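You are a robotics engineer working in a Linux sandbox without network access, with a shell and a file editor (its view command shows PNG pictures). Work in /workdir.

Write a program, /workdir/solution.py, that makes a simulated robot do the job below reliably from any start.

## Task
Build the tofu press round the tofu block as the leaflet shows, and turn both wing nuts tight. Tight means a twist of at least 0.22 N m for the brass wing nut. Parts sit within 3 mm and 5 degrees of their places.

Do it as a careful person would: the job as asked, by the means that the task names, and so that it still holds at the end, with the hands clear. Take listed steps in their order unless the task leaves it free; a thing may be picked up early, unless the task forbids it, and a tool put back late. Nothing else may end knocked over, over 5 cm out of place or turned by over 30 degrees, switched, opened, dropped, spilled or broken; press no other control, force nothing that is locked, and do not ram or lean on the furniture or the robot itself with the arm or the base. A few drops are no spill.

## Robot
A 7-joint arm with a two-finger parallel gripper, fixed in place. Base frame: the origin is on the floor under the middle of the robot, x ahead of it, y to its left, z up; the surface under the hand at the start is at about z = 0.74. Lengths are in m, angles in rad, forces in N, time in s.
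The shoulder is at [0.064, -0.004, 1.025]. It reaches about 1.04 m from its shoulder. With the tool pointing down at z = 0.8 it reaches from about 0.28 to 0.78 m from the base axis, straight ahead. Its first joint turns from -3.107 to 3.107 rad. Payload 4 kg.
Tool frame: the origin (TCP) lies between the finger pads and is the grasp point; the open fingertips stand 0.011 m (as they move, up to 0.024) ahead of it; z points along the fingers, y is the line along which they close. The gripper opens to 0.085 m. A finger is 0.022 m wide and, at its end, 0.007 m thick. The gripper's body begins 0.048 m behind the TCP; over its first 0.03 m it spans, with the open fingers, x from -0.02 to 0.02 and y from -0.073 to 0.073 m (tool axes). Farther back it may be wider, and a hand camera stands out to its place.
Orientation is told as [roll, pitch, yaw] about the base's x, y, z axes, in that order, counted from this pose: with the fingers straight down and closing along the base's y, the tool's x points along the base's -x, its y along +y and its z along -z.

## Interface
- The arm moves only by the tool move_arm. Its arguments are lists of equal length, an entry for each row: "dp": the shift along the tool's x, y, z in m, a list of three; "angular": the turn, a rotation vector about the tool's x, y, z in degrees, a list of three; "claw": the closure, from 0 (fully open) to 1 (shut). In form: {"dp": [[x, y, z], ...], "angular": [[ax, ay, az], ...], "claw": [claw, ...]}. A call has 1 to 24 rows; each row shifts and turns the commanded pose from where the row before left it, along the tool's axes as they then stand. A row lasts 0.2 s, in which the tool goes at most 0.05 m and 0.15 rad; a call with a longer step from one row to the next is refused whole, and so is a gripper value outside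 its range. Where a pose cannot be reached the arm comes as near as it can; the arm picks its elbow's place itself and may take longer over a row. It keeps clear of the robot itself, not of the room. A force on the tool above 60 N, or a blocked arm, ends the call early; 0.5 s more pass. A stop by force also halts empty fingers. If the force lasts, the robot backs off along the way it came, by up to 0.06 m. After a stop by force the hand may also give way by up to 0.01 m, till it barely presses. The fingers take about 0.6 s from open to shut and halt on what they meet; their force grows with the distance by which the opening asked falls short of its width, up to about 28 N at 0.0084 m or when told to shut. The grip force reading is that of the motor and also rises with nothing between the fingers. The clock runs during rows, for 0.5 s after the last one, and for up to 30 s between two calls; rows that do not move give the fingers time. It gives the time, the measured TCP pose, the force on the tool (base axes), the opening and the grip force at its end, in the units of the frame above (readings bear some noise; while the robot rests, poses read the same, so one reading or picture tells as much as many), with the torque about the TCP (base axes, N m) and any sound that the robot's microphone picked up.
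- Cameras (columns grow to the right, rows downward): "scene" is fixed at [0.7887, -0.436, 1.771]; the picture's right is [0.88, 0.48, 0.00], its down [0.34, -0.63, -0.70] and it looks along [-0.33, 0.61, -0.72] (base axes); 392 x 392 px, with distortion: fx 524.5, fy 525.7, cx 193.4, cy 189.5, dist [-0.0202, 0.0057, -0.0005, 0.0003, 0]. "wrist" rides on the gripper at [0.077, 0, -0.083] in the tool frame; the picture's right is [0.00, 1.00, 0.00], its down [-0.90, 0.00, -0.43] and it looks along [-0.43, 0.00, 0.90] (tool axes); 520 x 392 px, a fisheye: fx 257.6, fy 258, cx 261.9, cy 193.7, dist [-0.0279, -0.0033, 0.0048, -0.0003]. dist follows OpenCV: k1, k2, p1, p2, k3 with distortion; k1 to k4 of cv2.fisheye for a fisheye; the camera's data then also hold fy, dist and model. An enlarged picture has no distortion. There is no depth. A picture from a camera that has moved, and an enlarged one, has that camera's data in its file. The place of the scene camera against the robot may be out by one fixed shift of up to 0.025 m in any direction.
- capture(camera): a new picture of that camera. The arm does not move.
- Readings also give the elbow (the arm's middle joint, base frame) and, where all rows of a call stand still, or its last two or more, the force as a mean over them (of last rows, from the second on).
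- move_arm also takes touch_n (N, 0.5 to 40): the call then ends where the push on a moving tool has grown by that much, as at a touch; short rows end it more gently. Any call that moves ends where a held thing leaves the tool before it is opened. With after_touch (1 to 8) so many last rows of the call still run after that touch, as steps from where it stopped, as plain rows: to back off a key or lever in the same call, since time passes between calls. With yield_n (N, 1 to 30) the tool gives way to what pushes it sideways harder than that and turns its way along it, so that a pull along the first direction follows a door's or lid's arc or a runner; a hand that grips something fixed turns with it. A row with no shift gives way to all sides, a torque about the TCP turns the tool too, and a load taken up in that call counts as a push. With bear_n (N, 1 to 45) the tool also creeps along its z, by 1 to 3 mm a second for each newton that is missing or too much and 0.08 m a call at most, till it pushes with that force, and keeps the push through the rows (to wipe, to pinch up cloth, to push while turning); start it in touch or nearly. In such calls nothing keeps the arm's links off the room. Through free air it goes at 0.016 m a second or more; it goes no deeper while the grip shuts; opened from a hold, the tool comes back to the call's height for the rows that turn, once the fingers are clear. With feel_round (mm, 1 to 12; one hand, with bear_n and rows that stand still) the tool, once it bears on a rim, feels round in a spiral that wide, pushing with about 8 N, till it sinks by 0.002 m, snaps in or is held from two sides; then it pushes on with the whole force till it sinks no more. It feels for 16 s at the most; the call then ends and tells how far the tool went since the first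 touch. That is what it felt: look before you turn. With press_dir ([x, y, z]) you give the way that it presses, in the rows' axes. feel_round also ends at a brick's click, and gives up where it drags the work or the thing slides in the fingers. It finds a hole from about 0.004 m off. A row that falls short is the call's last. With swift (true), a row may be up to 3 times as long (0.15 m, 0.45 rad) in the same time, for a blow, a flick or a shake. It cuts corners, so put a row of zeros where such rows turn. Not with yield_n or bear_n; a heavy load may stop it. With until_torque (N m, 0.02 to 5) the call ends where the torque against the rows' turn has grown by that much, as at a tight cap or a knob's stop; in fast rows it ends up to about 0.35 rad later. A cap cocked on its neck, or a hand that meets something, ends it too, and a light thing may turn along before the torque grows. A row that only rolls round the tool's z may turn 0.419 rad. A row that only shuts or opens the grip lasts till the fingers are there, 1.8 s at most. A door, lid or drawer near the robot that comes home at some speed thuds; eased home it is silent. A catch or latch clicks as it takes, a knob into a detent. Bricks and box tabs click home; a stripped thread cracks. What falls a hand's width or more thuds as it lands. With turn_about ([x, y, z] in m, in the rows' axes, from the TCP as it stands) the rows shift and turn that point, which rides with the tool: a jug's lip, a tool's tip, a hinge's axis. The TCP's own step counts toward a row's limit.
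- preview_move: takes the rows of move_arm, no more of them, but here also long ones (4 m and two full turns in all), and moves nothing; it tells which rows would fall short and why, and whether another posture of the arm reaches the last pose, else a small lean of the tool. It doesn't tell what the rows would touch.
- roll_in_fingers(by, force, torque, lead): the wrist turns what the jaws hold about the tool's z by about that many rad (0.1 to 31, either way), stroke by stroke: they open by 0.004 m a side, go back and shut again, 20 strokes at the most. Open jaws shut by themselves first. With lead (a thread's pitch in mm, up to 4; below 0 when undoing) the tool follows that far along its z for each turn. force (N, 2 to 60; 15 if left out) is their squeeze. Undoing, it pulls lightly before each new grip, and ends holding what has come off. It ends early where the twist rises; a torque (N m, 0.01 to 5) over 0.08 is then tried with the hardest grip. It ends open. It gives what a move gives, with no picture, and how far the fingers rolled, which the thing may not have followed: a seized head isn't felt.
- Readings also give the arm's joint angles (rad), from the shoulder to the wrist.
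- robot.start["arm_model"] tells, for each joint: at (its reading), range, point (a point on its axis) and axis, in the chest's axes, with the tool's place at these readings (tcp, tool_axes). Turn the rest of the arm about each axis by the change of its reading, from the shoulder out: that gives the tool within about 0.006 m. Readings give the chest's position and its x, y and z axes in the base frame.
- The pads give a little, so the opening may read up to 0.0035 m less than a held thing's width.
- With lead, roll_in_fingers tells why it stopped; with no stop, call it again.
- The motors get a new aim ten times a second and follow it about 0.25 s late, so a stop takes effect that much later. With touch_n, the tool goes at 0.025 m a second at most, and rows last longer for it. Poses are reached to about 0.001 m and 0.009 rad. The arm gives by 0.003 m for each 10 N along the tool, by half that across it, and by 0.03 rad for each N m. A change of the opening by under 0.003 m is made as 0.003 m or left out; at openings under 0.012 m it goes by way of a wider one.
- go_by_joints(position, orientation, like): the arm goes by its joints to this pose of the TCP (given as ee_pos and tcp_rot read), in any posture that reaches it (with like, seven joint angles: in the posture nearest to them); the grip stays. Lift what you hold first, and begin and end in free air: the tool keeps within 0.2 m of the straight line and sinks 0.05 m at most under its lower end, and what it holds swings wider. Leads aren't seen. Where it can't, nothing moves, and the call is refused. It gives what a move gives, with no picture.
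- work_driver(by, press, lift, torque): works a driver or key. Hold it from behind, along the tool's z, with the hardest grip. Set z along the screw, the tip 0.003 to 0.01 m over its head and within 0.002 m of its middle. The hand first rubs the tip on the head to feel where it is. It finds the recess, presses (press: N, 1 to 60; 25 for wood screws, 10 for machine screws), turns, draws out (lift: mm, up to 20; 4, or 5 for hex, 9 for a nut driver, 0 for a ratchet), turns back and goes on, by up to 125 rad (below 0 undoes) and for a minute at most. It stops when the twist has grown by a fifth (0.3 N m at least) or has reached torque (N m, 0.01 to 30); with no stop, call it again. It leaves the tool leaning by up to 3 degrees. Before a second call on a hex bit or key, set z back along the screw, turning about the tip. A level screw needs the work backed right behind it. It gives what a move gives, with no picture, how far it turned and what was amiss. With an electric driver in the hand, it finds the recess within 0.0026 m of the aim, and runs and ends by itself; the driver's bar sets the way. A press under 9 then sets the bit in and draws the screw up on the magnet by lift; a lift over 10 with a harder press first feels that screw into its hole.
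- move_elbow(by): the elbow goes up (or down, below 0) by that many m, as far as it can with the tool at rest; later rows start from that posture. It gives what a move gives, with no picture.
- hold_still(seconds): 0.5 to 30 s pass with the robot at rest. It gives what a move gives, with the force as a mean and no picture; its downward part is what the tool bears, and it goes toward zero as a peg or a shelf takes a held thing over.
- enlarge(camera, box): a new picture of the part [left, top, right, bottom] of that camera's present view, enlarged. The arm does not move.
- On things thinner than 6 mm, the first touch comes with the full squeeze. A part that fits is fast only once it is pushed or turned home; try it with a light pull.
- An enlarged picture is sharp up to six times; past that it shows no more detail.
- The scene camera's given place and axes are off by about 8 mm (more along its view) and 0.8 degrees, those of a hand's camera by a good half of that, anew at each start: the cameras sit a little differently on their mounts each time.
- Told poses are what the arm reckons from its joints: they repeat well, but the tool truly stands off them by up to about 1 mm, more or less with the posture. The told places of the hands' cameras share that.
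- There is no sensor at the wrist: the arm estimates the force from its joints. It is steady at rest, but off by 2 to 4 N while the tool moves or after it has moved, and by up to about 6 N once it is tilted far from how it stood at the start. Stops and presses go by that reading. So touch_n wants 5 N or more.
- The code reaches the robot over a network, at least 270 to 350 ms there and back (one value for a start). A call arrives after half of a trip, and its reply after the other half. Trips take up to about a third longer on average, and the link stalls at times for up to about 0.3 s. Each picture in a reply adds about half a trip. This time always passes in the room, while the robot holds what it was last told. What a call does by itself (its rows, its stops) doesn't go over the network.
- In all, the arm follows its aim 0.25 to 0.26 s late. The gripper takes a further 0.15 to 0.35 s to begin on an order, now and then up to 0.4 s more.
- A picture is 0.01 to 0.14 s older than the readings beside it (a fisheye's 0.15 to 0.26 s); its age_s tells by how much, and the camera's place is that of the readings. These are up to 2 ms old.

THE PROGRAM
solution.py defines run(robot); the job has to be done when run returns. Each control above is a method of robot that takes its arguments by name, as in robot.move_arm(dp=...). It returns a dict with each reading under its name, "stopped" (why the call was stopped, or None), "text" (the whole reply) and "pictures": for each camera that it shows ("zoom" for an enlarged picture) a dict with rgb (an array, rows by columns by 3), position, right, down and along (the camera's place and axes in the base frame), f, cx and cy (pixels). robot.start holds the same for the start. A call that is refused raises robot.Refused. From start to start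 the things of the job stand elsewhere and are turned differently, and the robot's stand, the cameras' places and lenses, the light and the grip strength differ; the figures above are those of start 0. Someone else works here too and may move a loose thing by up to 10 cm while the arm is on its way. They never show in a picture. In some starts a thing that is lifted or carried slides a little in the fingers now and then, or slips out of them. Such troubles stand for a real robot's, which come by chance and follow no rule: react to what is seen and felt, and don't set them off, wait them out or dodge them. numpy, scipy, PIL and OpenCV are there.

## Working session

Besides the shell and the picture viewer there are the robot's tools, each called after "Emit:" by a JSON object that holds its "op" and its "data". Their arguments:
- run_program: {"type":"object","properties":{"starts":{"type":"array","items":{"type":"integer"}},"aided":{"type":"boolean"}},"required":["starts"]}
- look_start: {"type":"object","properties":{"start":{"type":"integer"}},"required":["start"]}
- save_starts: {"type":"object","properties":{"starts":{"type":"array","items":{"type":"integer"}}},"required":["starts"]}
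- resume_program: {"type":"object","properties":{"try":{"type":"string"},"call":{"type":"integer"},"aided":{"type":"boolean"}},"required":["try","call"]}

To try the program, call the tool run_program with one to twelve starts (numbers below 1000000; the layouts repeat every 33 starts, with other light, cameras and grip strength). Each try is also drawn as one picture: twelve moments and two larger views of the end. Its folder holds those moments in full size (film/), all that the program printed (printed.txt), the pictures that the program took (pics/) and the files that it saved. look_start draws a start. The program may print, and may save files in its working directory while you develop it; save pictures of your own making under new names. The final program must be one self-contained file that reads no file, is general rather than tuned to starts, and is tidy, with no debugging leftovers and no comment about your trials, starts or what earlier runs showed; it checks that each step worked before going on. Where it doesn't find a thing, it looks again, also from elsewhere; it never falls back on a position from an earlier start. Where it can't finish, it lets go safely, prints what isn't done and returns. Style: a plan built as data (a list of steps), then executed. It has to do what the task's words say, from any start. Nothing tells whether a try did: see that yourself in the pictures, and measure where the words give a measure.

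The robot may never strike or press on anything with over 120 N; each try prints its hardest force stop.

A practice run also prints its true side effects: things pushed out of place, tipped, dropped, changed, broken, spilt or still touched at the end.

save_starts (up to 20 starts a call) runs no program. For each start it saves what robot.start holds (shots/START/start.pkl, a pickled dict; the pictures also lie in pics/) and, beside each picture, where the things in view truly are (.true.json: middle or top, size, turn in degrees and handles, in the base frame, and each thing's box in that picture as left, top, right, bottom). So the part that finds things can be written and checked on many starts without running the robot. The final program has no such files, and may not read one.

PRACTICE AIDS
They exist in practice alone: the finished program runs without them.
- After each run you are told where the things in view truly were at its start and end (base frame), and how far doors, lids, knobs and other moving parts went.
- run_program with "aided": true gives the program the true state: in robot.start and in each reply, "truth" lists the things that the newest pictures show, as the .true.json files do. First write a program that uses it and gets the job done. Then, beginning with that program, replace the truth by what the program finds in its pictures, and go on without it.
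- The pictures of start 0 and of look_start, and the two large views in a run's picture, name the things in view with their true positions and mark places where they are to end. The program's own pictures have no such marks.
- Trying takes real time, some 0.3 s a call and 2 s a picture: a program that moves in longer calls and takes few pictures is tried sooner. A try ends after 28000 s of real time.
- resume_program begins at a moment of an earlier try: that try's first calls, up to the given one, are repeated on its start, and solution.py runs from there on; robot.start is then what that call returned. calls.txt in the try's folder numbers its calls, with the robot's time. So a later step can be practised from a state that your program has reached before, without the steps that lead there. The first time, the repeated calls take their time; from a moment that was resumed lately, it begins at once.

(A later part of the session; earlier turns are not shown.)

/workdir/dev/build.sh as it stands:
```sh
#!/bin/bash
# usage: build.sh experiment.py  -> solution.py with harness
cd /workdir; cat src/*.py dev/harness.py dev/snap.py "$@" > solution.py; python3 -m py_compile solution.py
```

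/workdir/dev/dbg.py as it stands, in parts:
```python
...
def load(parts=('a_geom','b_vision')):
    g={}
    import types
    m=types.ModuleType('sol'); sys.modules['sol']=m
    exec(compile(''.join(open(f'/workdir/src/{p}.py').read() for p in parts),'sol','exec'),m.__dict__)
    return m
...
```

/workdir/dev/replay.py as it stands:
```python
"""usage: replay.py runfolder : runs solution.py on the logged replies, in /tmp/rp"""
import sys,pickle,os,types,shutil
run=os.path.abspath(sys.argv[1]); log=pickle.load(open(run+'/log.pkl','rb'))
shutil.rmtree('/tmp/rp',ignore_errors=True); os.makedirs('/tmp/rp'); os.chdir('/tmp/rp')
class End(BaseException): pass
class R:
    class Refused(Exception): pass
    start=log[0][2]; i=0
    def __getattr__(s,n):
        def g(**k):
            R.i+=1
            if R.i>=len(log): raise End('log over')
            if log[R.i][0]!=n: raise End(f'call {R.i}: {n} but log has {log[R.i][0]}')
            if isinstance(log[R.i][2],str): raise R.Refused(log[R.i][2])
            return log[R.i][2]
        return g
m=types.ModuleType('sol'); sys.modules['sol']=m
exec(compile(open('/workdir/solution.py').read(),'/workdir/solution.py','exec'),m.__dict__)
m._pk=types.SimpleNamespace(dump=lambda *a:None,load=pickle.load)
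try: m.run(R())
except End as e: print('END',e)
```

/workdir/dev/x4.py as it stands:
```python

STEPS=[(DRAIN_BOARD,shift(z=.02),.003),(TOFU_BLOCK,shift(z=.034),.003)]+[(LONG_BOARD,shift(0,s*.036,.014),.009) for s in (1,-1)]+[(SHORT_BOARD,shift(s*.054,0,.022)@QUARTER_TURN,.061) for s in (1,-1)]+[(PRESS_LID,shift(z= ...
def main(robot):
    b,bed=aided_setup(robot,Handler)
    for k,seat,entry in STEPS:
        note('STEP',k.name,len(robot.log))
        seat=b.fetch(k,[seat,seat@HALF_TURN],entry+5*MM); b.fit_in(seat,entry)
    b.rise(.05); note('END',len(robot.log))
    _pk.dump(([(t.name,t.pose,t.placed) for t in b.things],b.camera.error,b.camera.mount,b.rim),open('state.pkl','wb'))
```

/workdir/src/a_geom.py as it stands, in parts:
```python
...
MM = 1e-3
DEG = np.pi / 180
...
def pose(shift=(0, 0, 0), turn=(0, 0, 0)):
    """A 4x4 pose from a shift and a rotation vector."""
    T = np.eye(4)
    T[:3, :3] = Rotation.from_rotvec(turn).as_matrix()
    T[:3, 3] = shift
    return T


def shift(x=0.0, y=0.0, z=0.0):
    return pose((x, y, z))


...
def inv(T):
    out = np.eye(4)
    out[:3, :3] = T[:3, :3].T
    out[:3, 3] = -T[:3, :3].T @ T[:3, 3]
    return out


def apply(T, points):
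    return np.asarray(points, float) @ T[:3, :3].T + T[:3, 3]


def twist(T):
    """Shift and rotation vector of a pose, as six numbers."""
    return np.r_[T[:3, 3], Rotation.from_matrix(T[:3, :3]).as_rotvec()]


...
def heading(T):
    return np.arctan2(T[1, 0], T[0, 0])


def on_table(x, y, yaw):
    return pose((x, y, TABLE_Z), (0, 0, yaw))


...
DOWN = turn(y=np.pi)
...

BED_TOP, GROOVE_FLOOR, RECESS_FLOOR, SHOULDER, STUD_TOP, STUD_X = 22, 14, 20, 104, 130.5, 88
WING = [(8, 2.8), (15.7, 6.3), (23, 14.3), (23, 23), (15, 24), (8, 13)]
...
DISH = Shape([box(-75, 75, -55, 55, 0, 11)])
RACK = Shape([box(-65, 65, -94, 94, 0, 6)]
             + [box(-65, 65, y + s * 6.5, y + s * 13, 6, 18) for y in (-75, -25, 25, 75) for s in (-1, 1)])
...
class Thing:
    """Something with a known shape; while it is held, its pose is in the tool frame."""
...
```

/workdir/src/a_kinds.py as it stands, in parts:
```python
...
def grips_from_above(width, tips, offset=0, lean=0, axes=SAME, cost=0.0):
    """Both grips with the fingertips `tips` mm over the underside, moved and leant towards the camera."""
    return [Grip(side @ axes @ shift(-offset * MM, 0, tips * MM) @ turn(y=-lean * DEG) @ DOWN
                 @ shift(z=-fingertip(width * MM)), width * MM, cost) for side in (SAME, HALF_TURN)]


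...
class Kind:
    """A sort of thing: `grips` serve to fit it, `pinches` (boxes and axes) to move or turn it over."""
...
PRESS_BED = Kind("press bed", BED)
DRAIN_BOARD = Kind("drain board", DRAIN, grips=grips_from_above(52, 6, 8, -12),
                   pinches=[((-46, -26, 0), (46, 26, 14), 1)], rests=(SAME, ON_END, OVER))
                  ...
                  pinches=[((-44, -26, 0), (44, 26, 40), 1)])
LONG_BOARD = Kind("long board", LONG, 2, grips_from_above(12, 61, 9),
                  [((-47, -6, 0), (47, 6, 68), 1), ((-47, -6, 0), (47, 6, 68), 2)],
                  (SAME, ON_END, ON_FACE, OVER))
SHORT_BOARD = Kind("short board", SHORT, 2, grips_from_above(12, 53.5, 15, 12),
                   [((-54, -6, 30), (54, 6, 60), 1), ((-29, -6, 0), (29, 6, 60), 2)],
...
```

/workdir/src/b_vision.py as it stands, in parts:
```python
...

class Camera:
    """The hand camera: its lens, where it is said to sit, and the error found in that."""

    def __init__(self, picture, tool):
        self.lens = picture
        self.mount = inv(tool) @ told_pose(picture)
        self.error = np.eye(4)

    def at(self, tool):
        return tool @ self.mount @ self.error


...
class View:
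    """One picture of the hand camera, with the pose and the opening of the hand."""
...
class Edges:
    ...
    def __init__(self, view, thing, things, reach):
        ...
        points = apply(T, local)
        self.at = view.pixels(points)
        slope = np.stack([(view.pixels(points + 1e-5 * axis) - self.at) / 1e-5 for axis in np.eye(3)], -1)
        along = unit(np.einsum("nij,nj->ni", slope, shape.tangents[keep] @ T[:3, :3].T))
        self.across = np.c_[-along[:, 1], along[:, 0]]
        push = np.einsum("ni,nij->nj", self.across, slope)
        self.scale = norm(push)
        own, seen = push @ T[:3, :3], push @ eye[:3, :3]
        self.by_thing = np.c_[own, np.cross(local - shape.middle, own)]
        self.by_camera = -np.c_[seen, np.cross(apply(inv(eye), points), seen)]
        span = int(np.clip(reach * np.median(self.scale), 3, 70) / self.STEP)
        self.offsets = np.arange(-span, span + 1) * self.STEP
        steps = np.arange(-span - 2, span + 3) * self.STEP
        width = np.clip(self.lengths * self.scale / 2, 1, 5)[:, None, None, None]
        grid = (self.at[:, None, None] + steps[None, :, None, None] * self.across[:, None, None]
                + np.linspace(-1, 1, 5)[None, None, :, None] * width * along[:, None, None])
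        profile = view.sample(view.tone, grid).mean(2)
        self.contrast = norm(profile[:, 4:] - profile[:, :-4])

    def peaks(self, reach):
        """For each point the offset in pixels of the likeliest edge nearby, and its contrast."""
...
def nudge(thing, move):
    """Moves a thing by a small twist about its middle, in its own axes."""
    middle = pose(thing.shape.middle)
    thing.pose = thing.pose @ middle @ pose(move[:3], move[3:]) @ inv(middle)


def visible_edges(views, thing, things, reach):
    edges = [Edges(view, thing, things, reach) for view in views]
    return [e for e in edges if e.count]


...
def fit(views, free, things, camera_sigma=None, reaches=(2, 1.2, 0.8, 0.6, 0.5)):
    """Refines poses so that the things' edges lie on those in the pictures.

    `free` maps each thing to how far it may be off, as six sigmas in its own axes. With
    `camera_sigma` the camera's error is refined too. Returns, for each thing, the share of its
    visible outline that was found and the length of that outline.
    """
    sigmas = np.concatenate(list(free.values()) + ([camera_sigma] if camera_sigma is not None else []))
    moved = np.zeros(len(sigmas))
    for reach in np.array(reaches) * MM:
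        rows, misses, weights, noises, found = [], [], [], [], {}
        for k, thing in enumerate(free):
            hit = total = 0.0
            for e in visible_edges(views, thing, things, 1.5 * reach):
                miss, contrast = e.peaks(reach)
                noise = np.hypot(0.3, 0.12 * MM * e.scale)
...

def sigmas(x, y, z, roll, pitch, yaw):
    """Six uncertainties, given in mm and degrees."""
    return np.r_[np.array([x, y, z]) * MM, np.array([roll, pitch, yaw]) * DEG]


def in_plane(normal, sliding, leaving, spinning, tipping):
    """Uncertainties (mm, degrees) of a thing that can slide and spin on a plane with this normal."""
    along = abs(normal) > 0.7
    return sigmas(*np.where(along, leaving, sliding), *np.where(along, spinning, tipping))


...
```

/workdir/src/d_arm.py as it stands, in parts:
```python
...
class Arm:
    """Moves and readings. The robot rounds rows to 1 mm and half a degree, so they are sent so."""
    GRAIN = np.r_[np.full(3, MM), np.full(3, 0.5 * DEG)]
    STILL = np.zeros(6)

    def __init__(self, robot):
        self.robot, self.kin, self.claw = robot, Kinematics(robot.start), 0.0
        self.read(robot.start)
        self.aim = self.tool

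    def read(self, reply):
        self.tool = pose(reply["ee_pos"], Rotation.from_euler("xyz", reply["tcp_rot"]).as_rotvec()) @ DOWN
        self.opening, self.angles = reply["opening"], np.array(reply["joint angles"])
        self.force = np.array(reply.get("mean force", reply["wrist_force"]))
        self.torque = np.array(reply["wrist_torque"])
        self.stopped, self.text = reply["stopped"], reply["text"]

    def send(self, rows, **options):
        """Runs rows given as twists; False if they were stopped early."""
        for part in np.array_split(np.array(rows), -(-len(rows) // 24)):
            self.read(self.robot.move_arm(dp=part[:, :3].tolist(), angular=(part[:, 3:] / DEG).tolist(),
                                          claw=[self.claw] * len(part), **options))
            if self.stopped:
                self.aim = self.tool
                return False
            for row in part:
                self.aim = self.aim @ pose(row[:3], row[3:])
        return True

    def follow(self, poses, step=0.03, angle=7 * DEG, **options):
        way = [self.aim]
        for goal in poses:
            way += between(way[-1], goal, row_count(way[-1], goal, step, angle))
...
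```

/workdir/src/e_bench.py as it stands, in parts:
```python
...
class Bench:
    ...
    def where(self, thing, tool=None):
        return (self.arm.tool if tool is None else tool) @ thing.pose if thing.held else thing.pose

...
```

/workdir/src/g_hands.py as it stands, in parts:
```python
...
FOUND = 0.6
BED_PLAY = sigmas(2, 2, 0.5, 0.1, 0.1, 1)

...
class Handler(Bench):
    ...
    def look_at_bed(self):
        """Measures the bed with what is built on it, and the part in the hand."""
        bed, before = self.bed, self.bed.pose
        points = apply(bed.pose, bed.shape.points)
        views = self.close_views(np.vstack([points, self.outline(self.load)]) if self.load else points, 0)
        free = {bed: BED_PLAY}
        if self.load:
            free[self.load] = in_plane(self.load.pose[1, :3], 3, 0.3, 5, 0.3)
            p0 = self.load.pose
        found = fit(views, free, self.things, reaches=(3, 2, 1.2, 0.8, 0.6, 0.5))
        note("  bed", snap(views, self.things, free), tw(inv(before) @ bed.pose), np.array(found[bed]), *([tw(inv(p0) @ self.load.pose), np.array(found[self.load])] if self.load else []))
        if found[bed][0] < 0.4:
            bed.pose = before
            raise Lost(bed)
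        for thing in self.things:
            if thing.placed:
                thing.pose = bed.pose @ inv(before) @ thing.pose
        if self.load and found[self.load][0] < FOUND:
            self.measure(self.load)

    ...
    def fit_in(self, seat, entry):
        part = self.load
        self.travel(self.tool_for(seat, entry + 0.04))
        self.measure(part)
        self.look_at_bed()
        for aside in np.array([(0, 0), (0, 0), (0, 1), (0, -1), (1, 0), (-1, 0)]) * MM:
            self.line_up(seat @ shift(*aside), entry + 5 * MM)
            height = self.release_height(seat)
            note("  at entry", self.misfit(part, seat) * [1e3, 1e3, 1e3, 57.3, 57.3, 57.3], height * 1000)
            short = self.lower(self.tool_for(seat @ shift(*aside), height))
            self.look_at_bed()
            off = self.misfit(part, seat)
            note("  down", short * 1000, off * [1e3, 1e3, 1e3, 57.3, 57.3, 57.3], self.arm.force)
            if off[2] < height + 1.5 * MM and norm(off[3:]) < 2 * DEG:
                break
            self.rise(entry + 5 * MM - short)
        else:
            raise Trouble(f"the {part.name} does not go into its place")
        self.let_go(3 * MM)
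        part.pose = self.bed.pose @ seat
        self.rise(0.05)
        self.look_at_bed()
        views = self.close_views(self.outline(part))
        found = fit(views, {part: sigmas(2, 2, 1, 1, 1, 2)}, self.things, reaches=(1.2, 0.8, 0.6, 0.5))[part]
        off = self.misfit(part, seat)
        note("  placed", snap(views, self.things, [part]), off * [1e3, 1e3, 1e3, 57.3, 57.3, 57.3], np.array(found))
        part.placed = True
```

View /workdir/out/a.png

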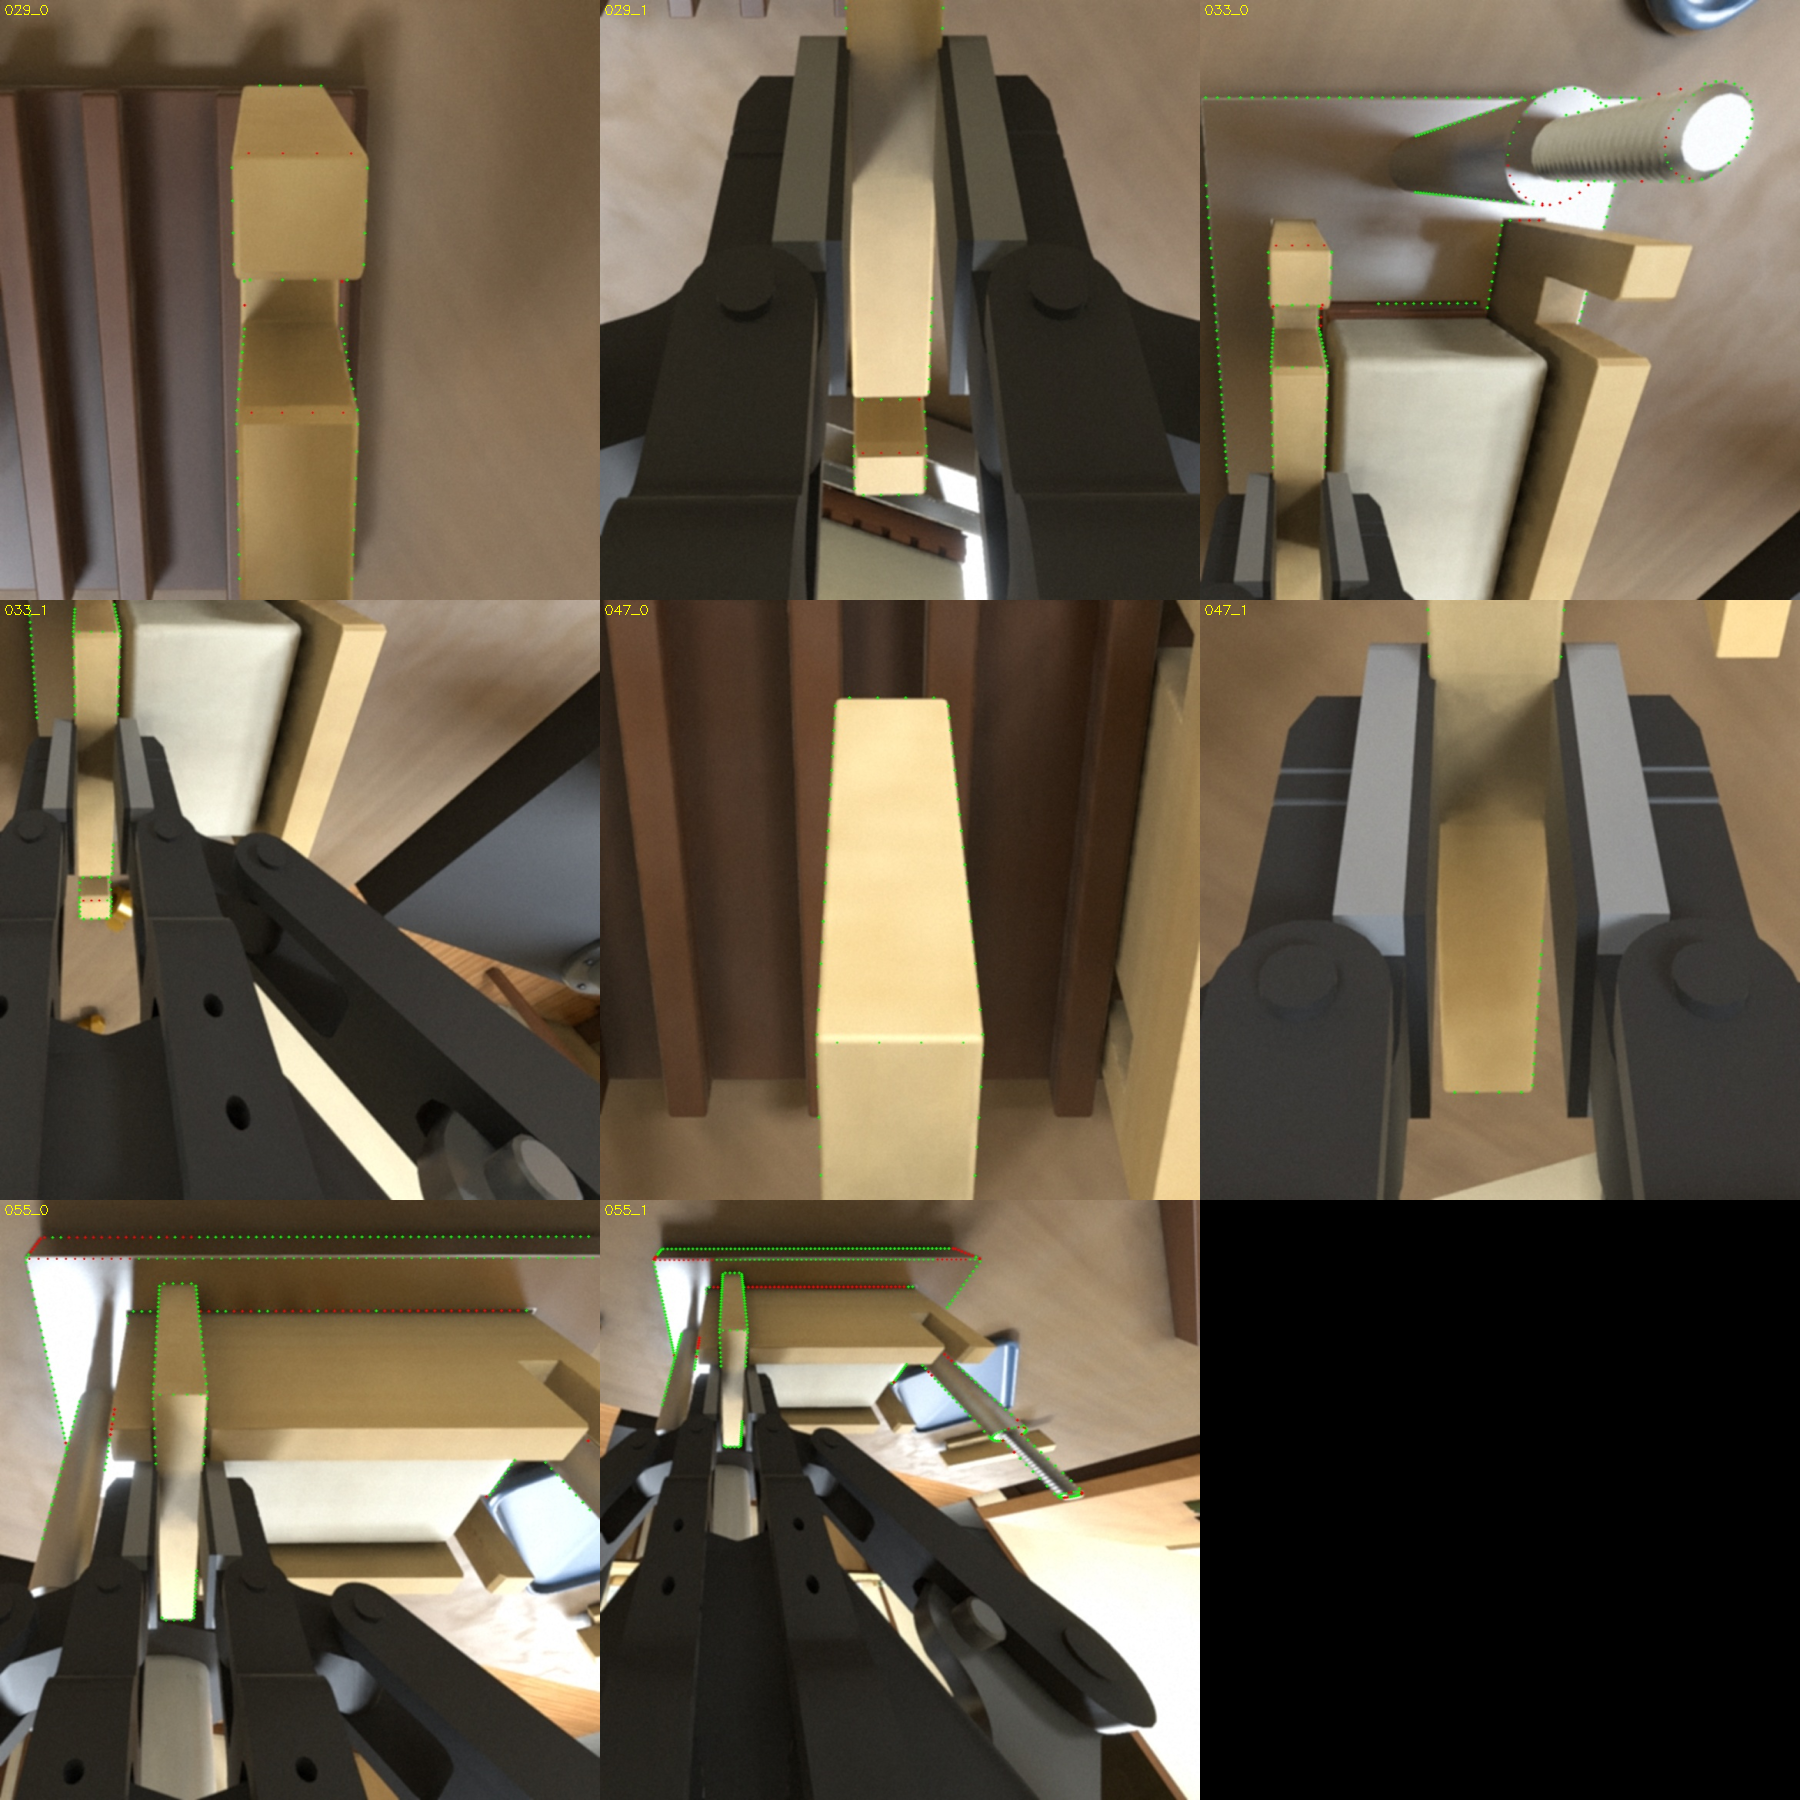

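```bash
cd /workdir; cat > dev/r2.py <<'E'
_LOOKS=[]
def snap(views,things,show):
    _N[0]+=1
    _LOOKS.append(dict(n=_N[0],views=[(v.lens,v.opening) for v in views],mount=views[0].camera.mount,error=views[0].camera.error,things=[(t.name,t.pose,t.held,t.placed,t in show) for t in things]))
    return '#%d'%_N[0]
_vi=View.__init__
def _v(s,p,c,o): _vi(s,p,c,o); s.opening=o
View.__init__=_v
import atexit,pickle as _p2
atexit.register(lambda:_p2.dump(_LOOKS,open('/workdir/out/looks.pkl','wb')))
E
dev/build.sh dev/aid.py dev/x4.py dev/r2.py; python3 dev/replay.py runs/018_start2 | tail -1
python3 - <<'E'
s=open('/workdir/src/b_vision.py').read()
s=s.replace('''        self.by_thing = np.c_[own, np.cross(local - shape.middle, own)]
''','''        self.by_thing = np.c_[own, np.cross(local - shape.middle, own)]
        self.by_bloom = np.sign((own * grazing[keep]).sum(1)) * self.outline
''')
old=s[s.index("    sigmas = np.concatenate(list(free.values())"):s.index("def sigmas(")]
new='''    own = [np.r_[sigma, BLOOM] for sigma in free.values()]
    sigmas = np.concatenate(own + ([camera_sigma] if camera_sigma is not None else []))
    moved = np.zeros(len(sigmas))
    for reach in np.array(reaches) * MM:
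        rows, misses, weights, noises, found = [], [], [], [], {}
        for k, thing in enumerate(free):
            hit = total = 0.0
            for e in visible_edges(views, thing, things, 1.5 * reach):
                miss, contrast = e.peaks(reach)
                noise = np.hypot(0.3, 0.12 * MM * e.scale)
                row = np.zeros((e.count, len(sigmas)))
                row[:, 7 * k:7 * k + 7] = np.c_[e.by_thing, e.by_bloom]
                if camera_sigma is not None:
                    row[:, -6:] = e.by_camera
                miss = miss - e.by_bloom * moved[7 * k + 6]
                trust = contrast ** 2 / (contrast ** 2 + 16) * np.where(e.outline, 1, CREASE)
                rows.append(row)
                misses.append(miss)
                weights.append(trust * e.lengths / (15 * MM) / noise ** 2)
                noises.append(np.maximum(1.5 * noise, 0.3 * reach * e.scale))
                hit += e.lengths[e.outline & (contrast > 2) & (abs(miss) < 3 * noise)].sum()
                total += e.lengths[e.outline].sum()
            found[thing] = (hit / max(total, 1e-9), total)
        if not rows:
            break
        rows, misses, weights, noises = map(np.concatenate, (rows, misses, weights, noises))
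        step = np.zeros(len(sigmas))
        for _ in range(8):
            w = weights / (1 + ((misses - rows @ step) / noises) ** 2) ** 2
            step = np.linalg.solve(rows.T @ (rows * w[:, None]) + np.diag(sigmas ** -2.0),
                                   rows.T @ (w * misses) - moved / sigmas ** 2)
        moved += step
        for k, thing in enumerate(free):
            nudge(thing, step[7 * k:7 * k + 6])
        if camera_sigma is not None:
            views[0].camera.error = views[0].camera.error @ pose(step[-6:-3], step[-3:])
    fit.bloom = moved[6::7]
    return found


'''
s=s.replace(old,new).replace("class Camera:","BLOOM, CREASE = 0.7, 0.5\n\n\nclass Camera:")
open('/workdir/src/b_vision.py','w').write(s)
E
cat > dev/t7.py <<'E'
import sys; sys.path.insert(0,'dev')
from dbg import *
S=load(('a_geom','a_kinds','b_vision')); globals().update({k:v for k,v in S.__dict__.items() if not k.startswith('__')})
KN={k.name:k for k in S.__dict__.values() if isinstance(k,Kind)}; KN['rack']=Kind('rack',RACK); KN['dish']=Kind('dish',DISH)
def tw(T): return twist(T)*[1e3,1e3,1e3,1/DEG,1/DEG,1/DEG]
def scene(L):
    cam=Camera.__new__(Camera); cam.mount,cam.error=L['mount'],L['error']
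    th=[Thing(n,KN[n].shape,p,h,pl,KN[n]) for n,p,h,pl,_ in L['things']]
    return [View(p,cam,o) for p,o in L['views']],th
np.set_printoptions(precision=2,suppress=True,linewidth=200)
if __name__=='__main__':
  LS=pickle.load(open('out/looks.pkl','rb'))
  for bl,cr in ((1e-3,.5),(1,.5),(1,.1)):
    S.BLOOM,S.CREASE=bl,cr; print(bl,cr)
    for rng in ((3,9),(21,25),(29,35),(47,61)):
        out=[]; ref=None
        for L in LS[rng[0]-1:rng[1]]:
            v,th=scene(L); p=[t for t in th if t.held][0]
            if ref is None: ref=p.pose
            p.pose=ref; fit(v,{p:in_plane(p.pose[1,:3],3,.3,5,.3)},th); out.append(np.r_[tw(inv(ref)@p.pose),fit.bloom])
        out=np.array(out); print(' ',p.name,out.mean(0),out.std(0))
E
python3 dev/t7.py
```

```text
0.001 0.5
  drain board [-0.22  0.01  0.23  0.01  0.09 -0.04 -0.  ] [0.17 0.12 0.21 0.08 0.17 0.12 0.  ]
  long board [-0.07  0.01 -0.22 -0.02 -0.33  0.03  0.  ] [0.24 0.04 0.21 0.03 0.2  0.02 0.  ]
  long board [-0.08 -0.18 -0.19 -0.22 -0.34  0.17  0.  ] [0.3  0.05 0.28 0.06 0.2  0.07 0.  ]
  short board [0.15 0.   0.28 0.   0.14 0.14 0.  ] [0.41 0.06 0.41 0.06 0.08 0.05 0.  ]
1 0.5
  drain board [-0.3  -0.04  0.39  0.03  0.15  0.03 -0.12] [0.19 0.09 0.27 0.04 0.15 0.06 0.22]
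  long board [ 0.06  0.01 -0.38 -0.02 -0.39  0.02  0.16] [0.1  0.05 0.1  0.04 0.16 0.02 0.14]
  long board [ 0.03 -0.22 -0.34 -0.25 -0.4   0.16  0.09] [0.1  0.07 0.12 0.09 0.15 0.07 0.22]
  short board [-0.18  0.01 -0.02  0.01  0.22  0.12  0.14] [0.11 0.06 0.13 0.05 0.09 0.04 0.16]
1 0.1
  drain board [-0.68 -0.25  1.26  0.    0.61  0.1  -0.78] [0.37 0.27 0.71 0.05 0.44 0.09 0.37]
  long board [ 0.04  0.   -0.37 -0.02 -0.38  0.02  0.17] [0.17 0.05 0.14 0.04 0.18 0.02 0.13]
  long board [ 0.04 -0.22 -0.36 -0.25 -0.41  0.16  0.1 ] [0.1  0.07 0.13 0.09 0.16 0.07 0.22]
  short board [-0.2   0.01 -0.04  0.01  0.24  0.12  0.15] [0.12 0.06 0.13 0.05 0.11 0.04 0.16]
```

```bash
cd /workdir; sed -i 's/BLOOM, CREASE = 0.7, 0.5/BLOOM, CREASE = 0.5, 0.5/' src/b_vision.py; cat > dev/t8.py <<'E'
import sys; sys.path.insert(0,'dev')
from dbg import *
S=load(('a_geom','d_arm')); globals().update({k:v for k,v in S.__dict__.items() if not k.startswith('__')})
np.set_printoptions(precision=2,suppress=True,linewidth=200)
def tw(T): return twist(T)*[1e3,1e3,1e3,1/DEG,1/DEG,1/DEG]
def T(r): return pose(r["ee_pos"], Rotation.from_euler("xyz", r["tcp_rot"]).as_rotvec()) @ DOWN
log=pickle.load(open(sys.argv[1]+'/log.pkl','rb')); aim=T(log[0][2]); lo,hi=int(sys.argv[2]),int(sys.argv[3])
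for i,(n,k,r) in enumerate(log):
    if n=='move_arm':
        a0=aim
        for d,a in zip(k['dp'],k['angular']): aim=aim@pose(d,np.array(a)*DEG)
        if lo<=i<hi: print(i,len(k['dp']),{x:k[x] for x in k if x not in('dp','angular','claw')},tw(inv(a0)@aim)[:3],'err',tw(inv(aim)@T(r)),r['stopped'])
        if r['stopped']: aim=T(r)
    elif n=='go_by_joints': aim=T(r); print('joints')
E
python3 dev/t8.py runs/018_start2 100 260
```

```text
joints
joints
joints
joints
joints
100 13 {'touch_n': 9} [ 0.02  0.02 40.  ] err [-0.37 -1.14 -0.83 -0.16 -0.1  -0.05] None
101 1 {} [0. 0. 0.] err [-0.32 -1.06 -1.03 -0.16 -0.1  -0.05] None
102 10 {} [ -0.04  -0.05 -80.  ] err [-0.02 -1.38 -0.33 -0.16 -0.1  -0.05] None
105 16 {} [-168.35   58.18  -96.05] err [-0.92 -0.18 -0.69 -0.03 -0.01 -0.12] None
106 16 {} [-130.44  154.44   24.67] err [-0.43  0.26 -0.33  0.02  0.09  0.03] None
107 6 {} [-0.07 -0.05 92.77] err [-0.05  0.45 -0.1   0.02  0.09  0.03] None
112 6 {} [-0.83  0.21 34.4 ] err [ 0.51  0.55 -0.79  0.06  0.15  0.12] None
115 3 {} [ 0.05 -0.19  0.12] err [ 0.51  0.65 -1.01  0.01  0.22  0.15] None
116 6 {'touch_n': 9} [-0.13 -0.01 13.3 ] err [ 0.04  0.08 -0.61  0.01  0.22  0.04] None
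119 1 {} [0. 0. 0.] err [ 0.04  0.08 -0.81  0.01  0.22  0.15] None
120 7 {} [  0.37   0.02 -50.  ] err [-0.11  0.34 -0.41  0.01  0.22  0.04] None
125 1 {} [0. 0. 0.] err [-0.11  0.34 -0.51  0.01  0.22  0.15] None
126 17 {} [ -54.94 -213.33  -44.57] err [-1.3  -0.04 -0.19 -0.24  0.02  0.13] None
127 16 {} [  59.12 -144.64   17.52] err [-0.25 -0.54 -0.38 -0.13 -0.15  0.05] None
128 3 {} [-0.01  0.   27.26] err [-0.49 -0.87 -0.14 -0.13 -0.15  0.05] None
131 3 {} [ 1.47 -0.42 19.98] err [ 0.25 -1.11  0.48 -0.11 -0.05 -0.1 ] None
132 12 {'touch_n': 9} [ 0.06 -0.01 40.  ] err [-0.25 -0.04 -0.42 -0.11  0.07 -0.1 ] None
133 1 {} [0. 0. 0.] err [-0.34  0.01 -0.32 -0.23  0.07 -0.1 ] None
134 10 {} [ -0.12   0.01 -80.  ] err [-0.04 -1.03 -0.32 -0.11  0.07 -0.1 ] None
137 17 {} [-134.43   38.96  -89.09] err [-0.5   0.23 -0.87  0.02  0.05 -0.17] None
138 17 {} [-112.17  132.48   18.11] err [-0.07  0.89 -0.66 -0.26 -0.   -0.24] None
139 6 {} [-0.03  0.04 92.54] err [ 0.66  0.13 -0.41  0.08  0.4  -0.24] None
144 6 {} [-0.57 -0.45 34.78] err [ 0.2  -0.   -0.28  0.11  0.07  0.06] None
147 3 {} [-0.07 -0.01  0.08] err [ 0.36  0.05 -0.46  0.25  0.14  0.04] None
148 6 {'touch_n': 9} [-0.13 -0.16 13.3 ] err [ 0.32  0.24 -0.86  0.13  0.02 -0.07] None
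151 5 {} [  0.1    0.16 -14.  ] err [ 0.59  0.59 -0.76  0.25  0.14  0.04] None
152 3 {} [-0.07 -0.14  1.66] err [ 0.5   0.76 -0.52  0.16  0.25 -0.02] None
155 3 {} [ 0.23  0.06 -1.03] err [ 0.09  0.63 -0.29 -0.12  0.26  0.06] None
158 3 {} [ 0.09 -0.27  0.09] err [ 0.04  0.8  -0.48 -0.04  0.27  0.05] None
159 6 {'touch_n': 9} [-0.13 -0.19 13.3 ] err [ 0.06 -0.4  -4.4  -0.04  0.79  0.  ] None
162 5 {} [  0.08   0.22 -14.  ] err [ 0.72  0.87 -0.38 -0.04  0.27  0.05] None
163 3 {} [-0.34  1.04  1.69] err [ 0.3   0.89 -0.86 -0.    0.29 -0.08] None
166 3 {} [ 0.28  0.01 -0.91] err [ 0.95  0.58 -0.86  0.16  0.36 -0.04] None
169 3 {} [ 0.18 -0.01 -0.09] err [ 0.78  0.59 -0.77  0.18  0.24 -0.07] None
170 6 {'touch_n': 9} [-0.01 -0.18 13.3 ] err [ 0.17  0.13 -0.98  0.47  0.02 -0.3 ] None
173 5 {} [ -0.06   0.21 -14.  ] err [ 0.58  0.65 -0.67  0.18  0.36 -0.07] None
174 3 {} [ 0.07 -2.06  1.4 ] err [ 0.94  1.34 -0.4   0.13  0.22 -0.11] None
177 3 {} [0.03 0.07 0.21] err [ 0.95  1.19 -0.8   0.29  0.03 -0.12] None
178 6 {'touch_n': 9} [ 0.1  -0.23 13.3 ] err [ 1.22  0.72 -1.42  0.17 -0.03 -0.24] None
181 5 {} [ -0.17   0.27 -14.  ] err [ 0.86  0.09 -0.62  0.29  0.03 -0.12] None
182 3 {} [-1.15  0.86  1.14] err [ 0.97  0.25 -0.74  0.3   0.26 -0.16] None
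185 3 {} [ 0.12 -0.01 -0.48] err [ 0.84  0.28 -1.26  0.31 -0.01 -0.1 ] None
186 6 {'touch_n': 9} [ 0.1  -0.24 13.3 ] err [ 1.08 -0.11 -0.77  0.31  0.11 -0.22] None
189 1 {} [0. 0. 0.] err [ 0.    0.04 -1.05  0.31  0.11 -0.22] None
190 7 {} [ -0.58   0.98 -49.99] err [ 0.53  0.3  -1.25  0.31  0.11 -0.22] None
195 1 {} [0. 0. 0.] err [ 0.49  0.39 -1.05  0.31  0.11 -0.22] None
196 16 {} [-231.88 -182.4   -30.34] err [ 0.37  0.97 -0.8   0.37  0.1  -0.21] None
joints
198 4 {} [ 7.69 -0.   36.18] err [-0.28  0.18 -0.44  0.    0.    0.  ] None
201 3 {} [ 4.54 -0.36 19.49] err [ 0.23 -0.04 -0.55  0.01 -0.06  0.09] None
202 13 {'touch_n': 9} [ 8.32  0.01 39.13] err [ 0.91  0.29  0.22  0.01 -0.06  0.09] None
203 1 {} [0. 0. 0.] err [ 0.73  0.26  0.05  0.01 -0.06  0.09] None
204 10 {} [-16.63  -0.01 -78.25] err [ 0.65  0.44  0.17  0.01 -0.06  0.09] None
207 14 {} [ 107.86  -39.12 -106.85] err [-0.78  0.59 -0.84 -0.04 -0.05  0.33] None
208 14 {} [ 41.66 122.73  11.39] err [-0.09 -0.15  0.23  0.4  -0.17  0.37] None
joints
210 4 {} [ 6.98  0.17 31.86] err [ 0.61  0.15 -0.25  0.    0.    0.  ] None
214 6 {} [ 6.94  0.49 34.07] err [ 0.08 -0.03 -0.4   0.04  0.23 -0.05] None
216 3 {} [0.32 0.06 0.37] err [-0.14 -0.13 -0.9  -0.    0.46 -0.1 ] None
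217 19 {'touch_n': 9} [13.59  0.16 63.36] err [ 0.54 -0.48 -0.94 -0.    0.46 -0.1 ] None
220 9 {} [-14.12  -0.39 -64.47] err [ 0.72  0.04 -0.99  0.43  0.06 -0.21] None
221 3 {} [ 0.11 -0.05  2.13] err [ 0.92 -1.1  -0.83  0.08  0.37 -0.2 ] None
223 3 {} [ 0.85 -0.23 -0.43] err [ 0.04 -0.87 -0.5   0.08  0.43 -0.12] None
224 19 {'touch_n': 9} [13.65  0.19 63.35] err [ 0.5  -1.01 -1.21  0.08  0.43 -0.12] None
227 9 {} [-14.41  -0.23 -64.41] err [ 0.05 -0.43 -1.42  0.08  0.43 -0.12] None
228 3 {} [ 0.34 -0.96  1.83] err [-0.   -0.45 -1.06  0.09  0.1  -0.19] None
230 3 {} [ 0.53 -0.25 -0.66] err [ 0.23 -0.39 -1.49  0.19  0.01 -0.12] None
231 19 {'touch_n': 9} [13.6   0.01 63.36] err [ 0.75 -0.41 -2.22  0.06  0.01 -0.17] None
234 8 {} [-14.52   0.02 -64.38] err [ 0.16 -0.59 -2.19  0.2   0.18 -0.06] None
235 3 {} [0.74 1.87 1.85] err [ 0.08 -0.37 -2.03  0.18  0.4  -0.09] None
237 3 {} [ 0.47  0.05 -0.83] err [ 0.59 -0.85 -2.34  0.05  0.28 -0.09] None
238 19 {'touch_n': 9} [13.62  0.16 63.35] err [ 0.28 -0.93 -2.27  0.04  0.17 -0.14] None
241 8 {} [-14.63  -0.13 -64.36] err [ 0.22 -0.81 -2.76  0.04  0.28 -0.14] None
242 3 {} [ 1.6  -0.82  1.87] err [-0.18 -0.09 -2.55  0.16  0.36 -0.16] None
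244 3 {} [ 0.46 -0.41 -0.9 ] err [ 0.14 -0.94 -2.97  0.14  0.41 -0.08] None
245 19 {'touch_n': 9} [13.7   0.08 63.34] err [ 0.12 -0.96 -2.75  0.14  0.29 -0.08] None
248 8 {} [-14.77  -0.03 -64.33] err [ 0.44 -0.76 -3.34  0.14  0.41 -0.08] None
249 3 {} [-1.21  0.38  1.94] err [ 0.39 -0.98 -3.04  0.2   0.43 -0.18] None
251 3 {} [ 0.54 -0.21 -0.62] err [-0.15 -0.78 -2.41  0.05  0.47 -0.08] None
252 19 {'touch_n': 9} [13.74  0.15 63.33] err [ 0.43 -0.78 -3.67  0.05  0.47 -0.08] None
255 9 {} [-14.84  -0.14 -64.31] err [ 0.35 -0.56 -3.04  0.44  0.01 -0.14] None
```

```bash
cd /workdir; python3 - <<'E'
s=open('/workdir/src/d_arm.py').read()
s=s.replace('''    """Moves and readings. The robot rounds rows to 1 mm and half a degree, so they are sent so."""
    GRAIN = np.r_[np.full(3, MM), np.full(3, 0.5 * DEG)]
''','''    """Moves and readings. Rows count from the commanded pose, `aim`, which the tool keeps near."""
    PLAY = np.r_[np.full(3, 0.5 * MM), np.full(3, 0.25 * DEG)]
''')
s=s.replace('''                self.aim = self.aim @ pose(row[:3], row[3:])
        return True
''','''                self.aim = self.aim @ pose(row[:3], row[3:])
        if not options:
            ahead = np.clip(twist(inv(self.tool) @ self.aim), -self.PLAY, self.PLAY)
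            self.aim = self.tool @ pose(ahead[:3], ahead[3:])
        return True
''')
open('/workdir/src/d_arm.py','w').write(s)
s=open('/workdir/src/a_geom.py').read()
s=s.replace("= 22, 14, 20, 104, 130.5, 88","= 22, 14, 18, 104, 130.5, 88")
open('/workdir/src/a_geom.py','w').write(s)
s=open('/workdir/src/a_kinds.py').read()
s=s.replace("grips_from_above(52, 6, 8, -12)","grips_from_above(52, 8, 8, -12)").replace("grips_from_above(12, 61, 9)","grips_from_above(12, 60, 9)").replace("grips_from_above(12, 53.5, 15, 12)","grips_from_above(12, 52.5, 15, 12)")
open('/workdir/src/a_kinds.py','w').write(s)
s=open('/workdir/src/g_hands.py').read()
s=s.replace("BED_PLAY = sigmas(2, 2, 0.5, 0.1, 0.1, 1)","BED_PLAY = sigmas(2, 2, 0.4, 0.03, 0.03, 1)")
s=s.replace('''        points = apply(bed.pose, bed.shape.points)
''','''        bed.pose = on_table(*before[:2, 3], heading(before))
        points = apply(bed.pose, bed.shape.points)
''')
s=s.replace("if off[2] < height + 1.5 * MM and","if off[2] < height + np.clip(entry / 2, 2 * MM, 4 * MM) and")
open('/workdir/src/g_hands.py','w').write(s)
s=open('/workdir/dev/x4.py').read()
s=s.replace("shift(z=.02),.003","shift(z=.018),.004").replace("z=.034","z=.032")
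open('/workdir/dev/x4.py','w').write(s)
E
dev/build.sh dev/aid.py dev/x4.py
```

```text
(no output)
```

Emit:
{"op": "run_program", "data": {"starts": [2], "aided": true}}

```text
start 2: the program ran to its end; ended at 452 s after 295 calls; force stops 0; side effects: none; picture: runs/019_start2/film.png
truly, at the start (base frame, m): steel press bed middle [0.417, 0.099, 0.805], turned 116.0 degrees; slatted drain board middle [0.601, 0.104, 0.747], turned -107.0 degrees; firm tofu block middle [0.411, -0.133, 0.765], turned -120.0 degrees; long side board middle [0.57, 0.385, 0.78], turned -124.0 degrees; long side board middle [0.612, 0.357, 0.78], turned -124.0 degrees; short end board middle [0.487, 0.441, 0.776], turned -124.0 degrees; short end board middle [0.529, 0.413, 0.776], turned -124.0 degrees; press lid middle [0.357, -0.296, 0.755], turned -29.0 degrees; dark cross bar middle [0.591, -0.147, 0.747], turned 80.0 degrees; brass wing nut middle [0.348, 0.27, 0.749], turned -104.0 degrees; brass wing nut middle [0.301, 0.436, 0.749], turned 60.0 degrees; blue tofu dish middle [0.411, -0.133, 0.745], turned -117.0 degrees; leaflet middle [0.794, 0.058, 0.873], turned -91.0 degrees; board rack middle [0.549, 0.399, 0.749], turned -124.0 degrees
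truly, at the end (base frame, m): steel press bed middle [0.417, 0.099, 0.805], turned 116.0 degrees; long side board middle [0.384, 0.083, 0.788], turned 116.0 degrees; long side board middle [0.449, 0.115, 0.788], turned 116.0 degrees; short end board middle [0.44, 0.05, 0.792], turned -154.0 degrees; short end board middle [0.393, 0.148, 0.792], turned 26.0 degrees; press lid middle [0.417, 0.098, 0.828], turned -64.0 degrees; dark cross bar middle [0.417, 0.099, 0.851], turned 116.0 degrees; brass wing nut middle [0.348, 0.27, 0.749], turned -104.0 degrees; brass wing nut middle [0.301, 0.436, 0.749], turned 60.0 degrees; blue tofu dish middle [0.411, -0.133, 0.745], turned -117.0 degrees; board rack middle [0.549, 0.399, 0.749], turned -124.0 degrees; leaflet middle [0.794, 0.058, 0.873], turned -91.0 degrees
```

```bash
cd /workdir; grep -v -e 'bed #' -e ' move ' $(ls -d runs/*|tail -1)/note.txt
```

```text
cam [-1.56, -3.11, 7.09, -4.93, 6.26, 2.54] [416.71, 98.99, 739.62, -0.01, 0.04, 115.94]
STEP drain board 19
  measure #1 drain board 0.93 [0.87, 0.33, -0.36, -0.04, 0.06, -0.1]
  grip drain board 51.6 None [-0.78, 0.27, 0.35]
  measure #2 drain board 0.86 [-0.01, 0.08, -0.72, -0.04, -0.65, 0.1]
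  measure #3 drain board 0.89 [-0.67, 0.44, 0.68, 0.1, 0.82, 0.11]
  at entry [0.5, 0.0, 8.59, -0.26, 0.09, 0.06] 0.7
  down 0.0 [0.99, 0.47, -1.15, -0.22, -1.39, 0.03] [-1.38, -0.14, -0.64]
  placed #8 [0.46, -0.04, -1.04, 0.12, -0.09, 0.09] [0.95, 0.56]
STEP tofu 50
  measure #9 tofu 0.95 [0.91, 0.86, -0.46, -0.1, 0.14, -0.14]
  grip tofu 46.4 None [-1.58, 0.13, 0.93]
  measure #10 tofu 0.92 [0.26, 0.15, -0.33, 0.09, -0.17, -0.12]
  measure #11 tofu 0.98 [-0.14, 0.03, -0.01, 0.02, 0.03, 0.1]
  at entry [-0.09, -0.01, 8.01, -0.07, -0.11, -0.15] 0.7
  down 0.0 [-0.25, -0.09, 0.95, -0.03, -0.06, -0.12] [-0.3, -0.55, -2.37]
  placed #16 [-0.39, -0.25, -0.79, 0.19, 0.34, 0.03] [0.95, 0.36]
STEP long board 83
  measure #17 long board 0.96 [-0.17, 0.46, 0.14, -0.05, -0.05, 0.25]
  grip long board 12.0 None [-0.04, 0.07, 0.0]
  measure #18 long board 0.98 [0.22, -0.02, -0.25, -0.18, -0.11, 0.06]
  measure #19 long board 0.98 [0.04, -0.27, -0.34, -0.26, -0.46, -0.03]
  at entry [-0.13, 0.48, 14.18, 0.05, 0.21, -0.23] 0.7
  down 0.0 [-0.19, -0.16, 0.82, 0.14, 0.33, -0.26] [0.29, 0.8, -0.23]
  placed #24 [-0.06, -0.07, -0.37, 0.13, 0.01, -0.23] [0.96, 0.32]
STEP long board 117
  measure #25 long board 0.92 [-0.2, -0.14, 0.12, -0.02, -0.09, 0.27]
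  grip long board 12.0 None [-0.53, -0.36, 0.21]
  measure #26 long board 0.99 [0.05, 0.01, -0.28, -0.13, -0.03, 0.03]
  measure #27 long board 0.99 [0.05, -0.14, -0.36, -0.15, -0.44, 0.06]
  at entry [0.26, -0.3, 13.52, -0.41, 0.11, -0.12] 0.7
  down 0.0 [-0.66, 0.4, 0.67, -0.05, 0.43, -0.03] [-0.22, -0.17, -0.06]
  placed #32 [-0.21, 0.02, 0.7, -0.08, 0.31, -0.11] [0.96, 0.34]
STEP short board 151
  measure #33 short board 1.0 [0.48, -0.5, 0.02, -0.05, -0.03, 0.35]
  grip short board 12.0 None [-0.97, -0.31, 1.0]
  measure #34 short board 1.0 [-0.57, 0.55, -0.03, 0.68, -0.21, -0.03]
  measure #35 short board 1.0 [-0.29, 0.06, -0.15, 0.04, 0.14, -0.09]
  at entry [0.4, -0.45, 65.58, -0.17, -0.08, -0.14] 0.7
  down 0.0 [-0.41, -0.11, 0.28, -0.12, 0.08, 0.27] [-0.29, 0.45, -1.27]
  placed #40 [-0.7, -0.12, 0.51, 0.07, -0.11, 0.43] [0.99, 0.36]
STEP short board 181
  measure #41 short board 1.0 [-0.18, 0.55, -0.02, -0.0, 0.16, -0.0]
  grip short board 12.0 None [0.15, 0.24, 0.1]
  measure #42 short board 1.0 [-0.31, 0.04, 0.86, -0.1, 0.04, -0.12]
  measure #43 short board 1.0 [0.27, -0.02, -1.07, -0.12, 0.3, 0.06]
  measure #44 short board 1.0 [-0.34, 0.55, 0.06, 0.0, 0.1, 0.18]
  measure #45 short board 0.99 [0.03, -0.04, 0.09, -0.04, -0.03, 0.1]
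  grip short board 12.0 None [-0.36, 0.34, 0.84]
  measure #46 short board 0.95 [1.15, 0.2, -0.4, 0.05, 0.16, -0.12]
  measure #47 short board 0.99 [-0.82, -0.05, 0.27, -0.0, -0.16, 0.0]
  at entry [-0.46, -0.07, 65.26, -0.01, 0.08, 0.05] 0.7
  down 0.0 [0.07, -0.18, 1.2, 0.0, 0.02, -0.43] [-0.6, -0.17, -0.42]
  placed #52 [0.27, 0.24, 0.32, -0.05, 0.06, 0.17] [0.98, 0.36]
STEP lid 230
  measure #53 lid 0.91 [-0.46, -0.33, 0.61, 0.06, 0.21, 0.13]
  grip lid 22.1 None [0.0, 0.48, 0.58]
  measure #54 lid 1.0 [0.04, -0.15, -0.22, 0.0, -0.53, -0.01]
  measure #55 lid 0.94 [0.12, 0.24, 0.2, 0.33, -0.28, 0.11]
  at entry [0.07, 0.4, 14.45, 0.04, 0.31, 0.13] 0.7
  down 0.0 [1.16, -0.48, 1.87, 0.02, -0.52, -0.18] [-1.12, 0.63, -1.06]
  placed #60 [1.01, -0.85, 0.75, -0.09, -0.01, -0.08] [0.92, 0.51]
STEP cross bar 261
  measure #61 cross bar 0.97 [-0.12, -0.4, -0.28, -0.0, -0.01, -0.04]
  grip cross bar 28.1 None [-0.22, -0.09, 0.91]
  measure #62 cross bar 0.97 [0.06, 0.16, -0.65, -0.01, 0.45, 0.1]
  measure #63 cross bar 0.97 [0.07, -0.04, 0.32, 0.0, -0.17, -0.03]
  at entry [-0.1, -0.09, 31.99, 0.12, -0.05, -0.12] 0.7
  down 0.0 [-0.06, 0.11, 0.77, 0.13, -0.04, -0.03] [-0.19, 0.79, -0.04]
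  placed #68 [-0.4, 0.06, -0.1, -0.05, 0.09, -0.12] [0.99, 0.48]
END 296
```

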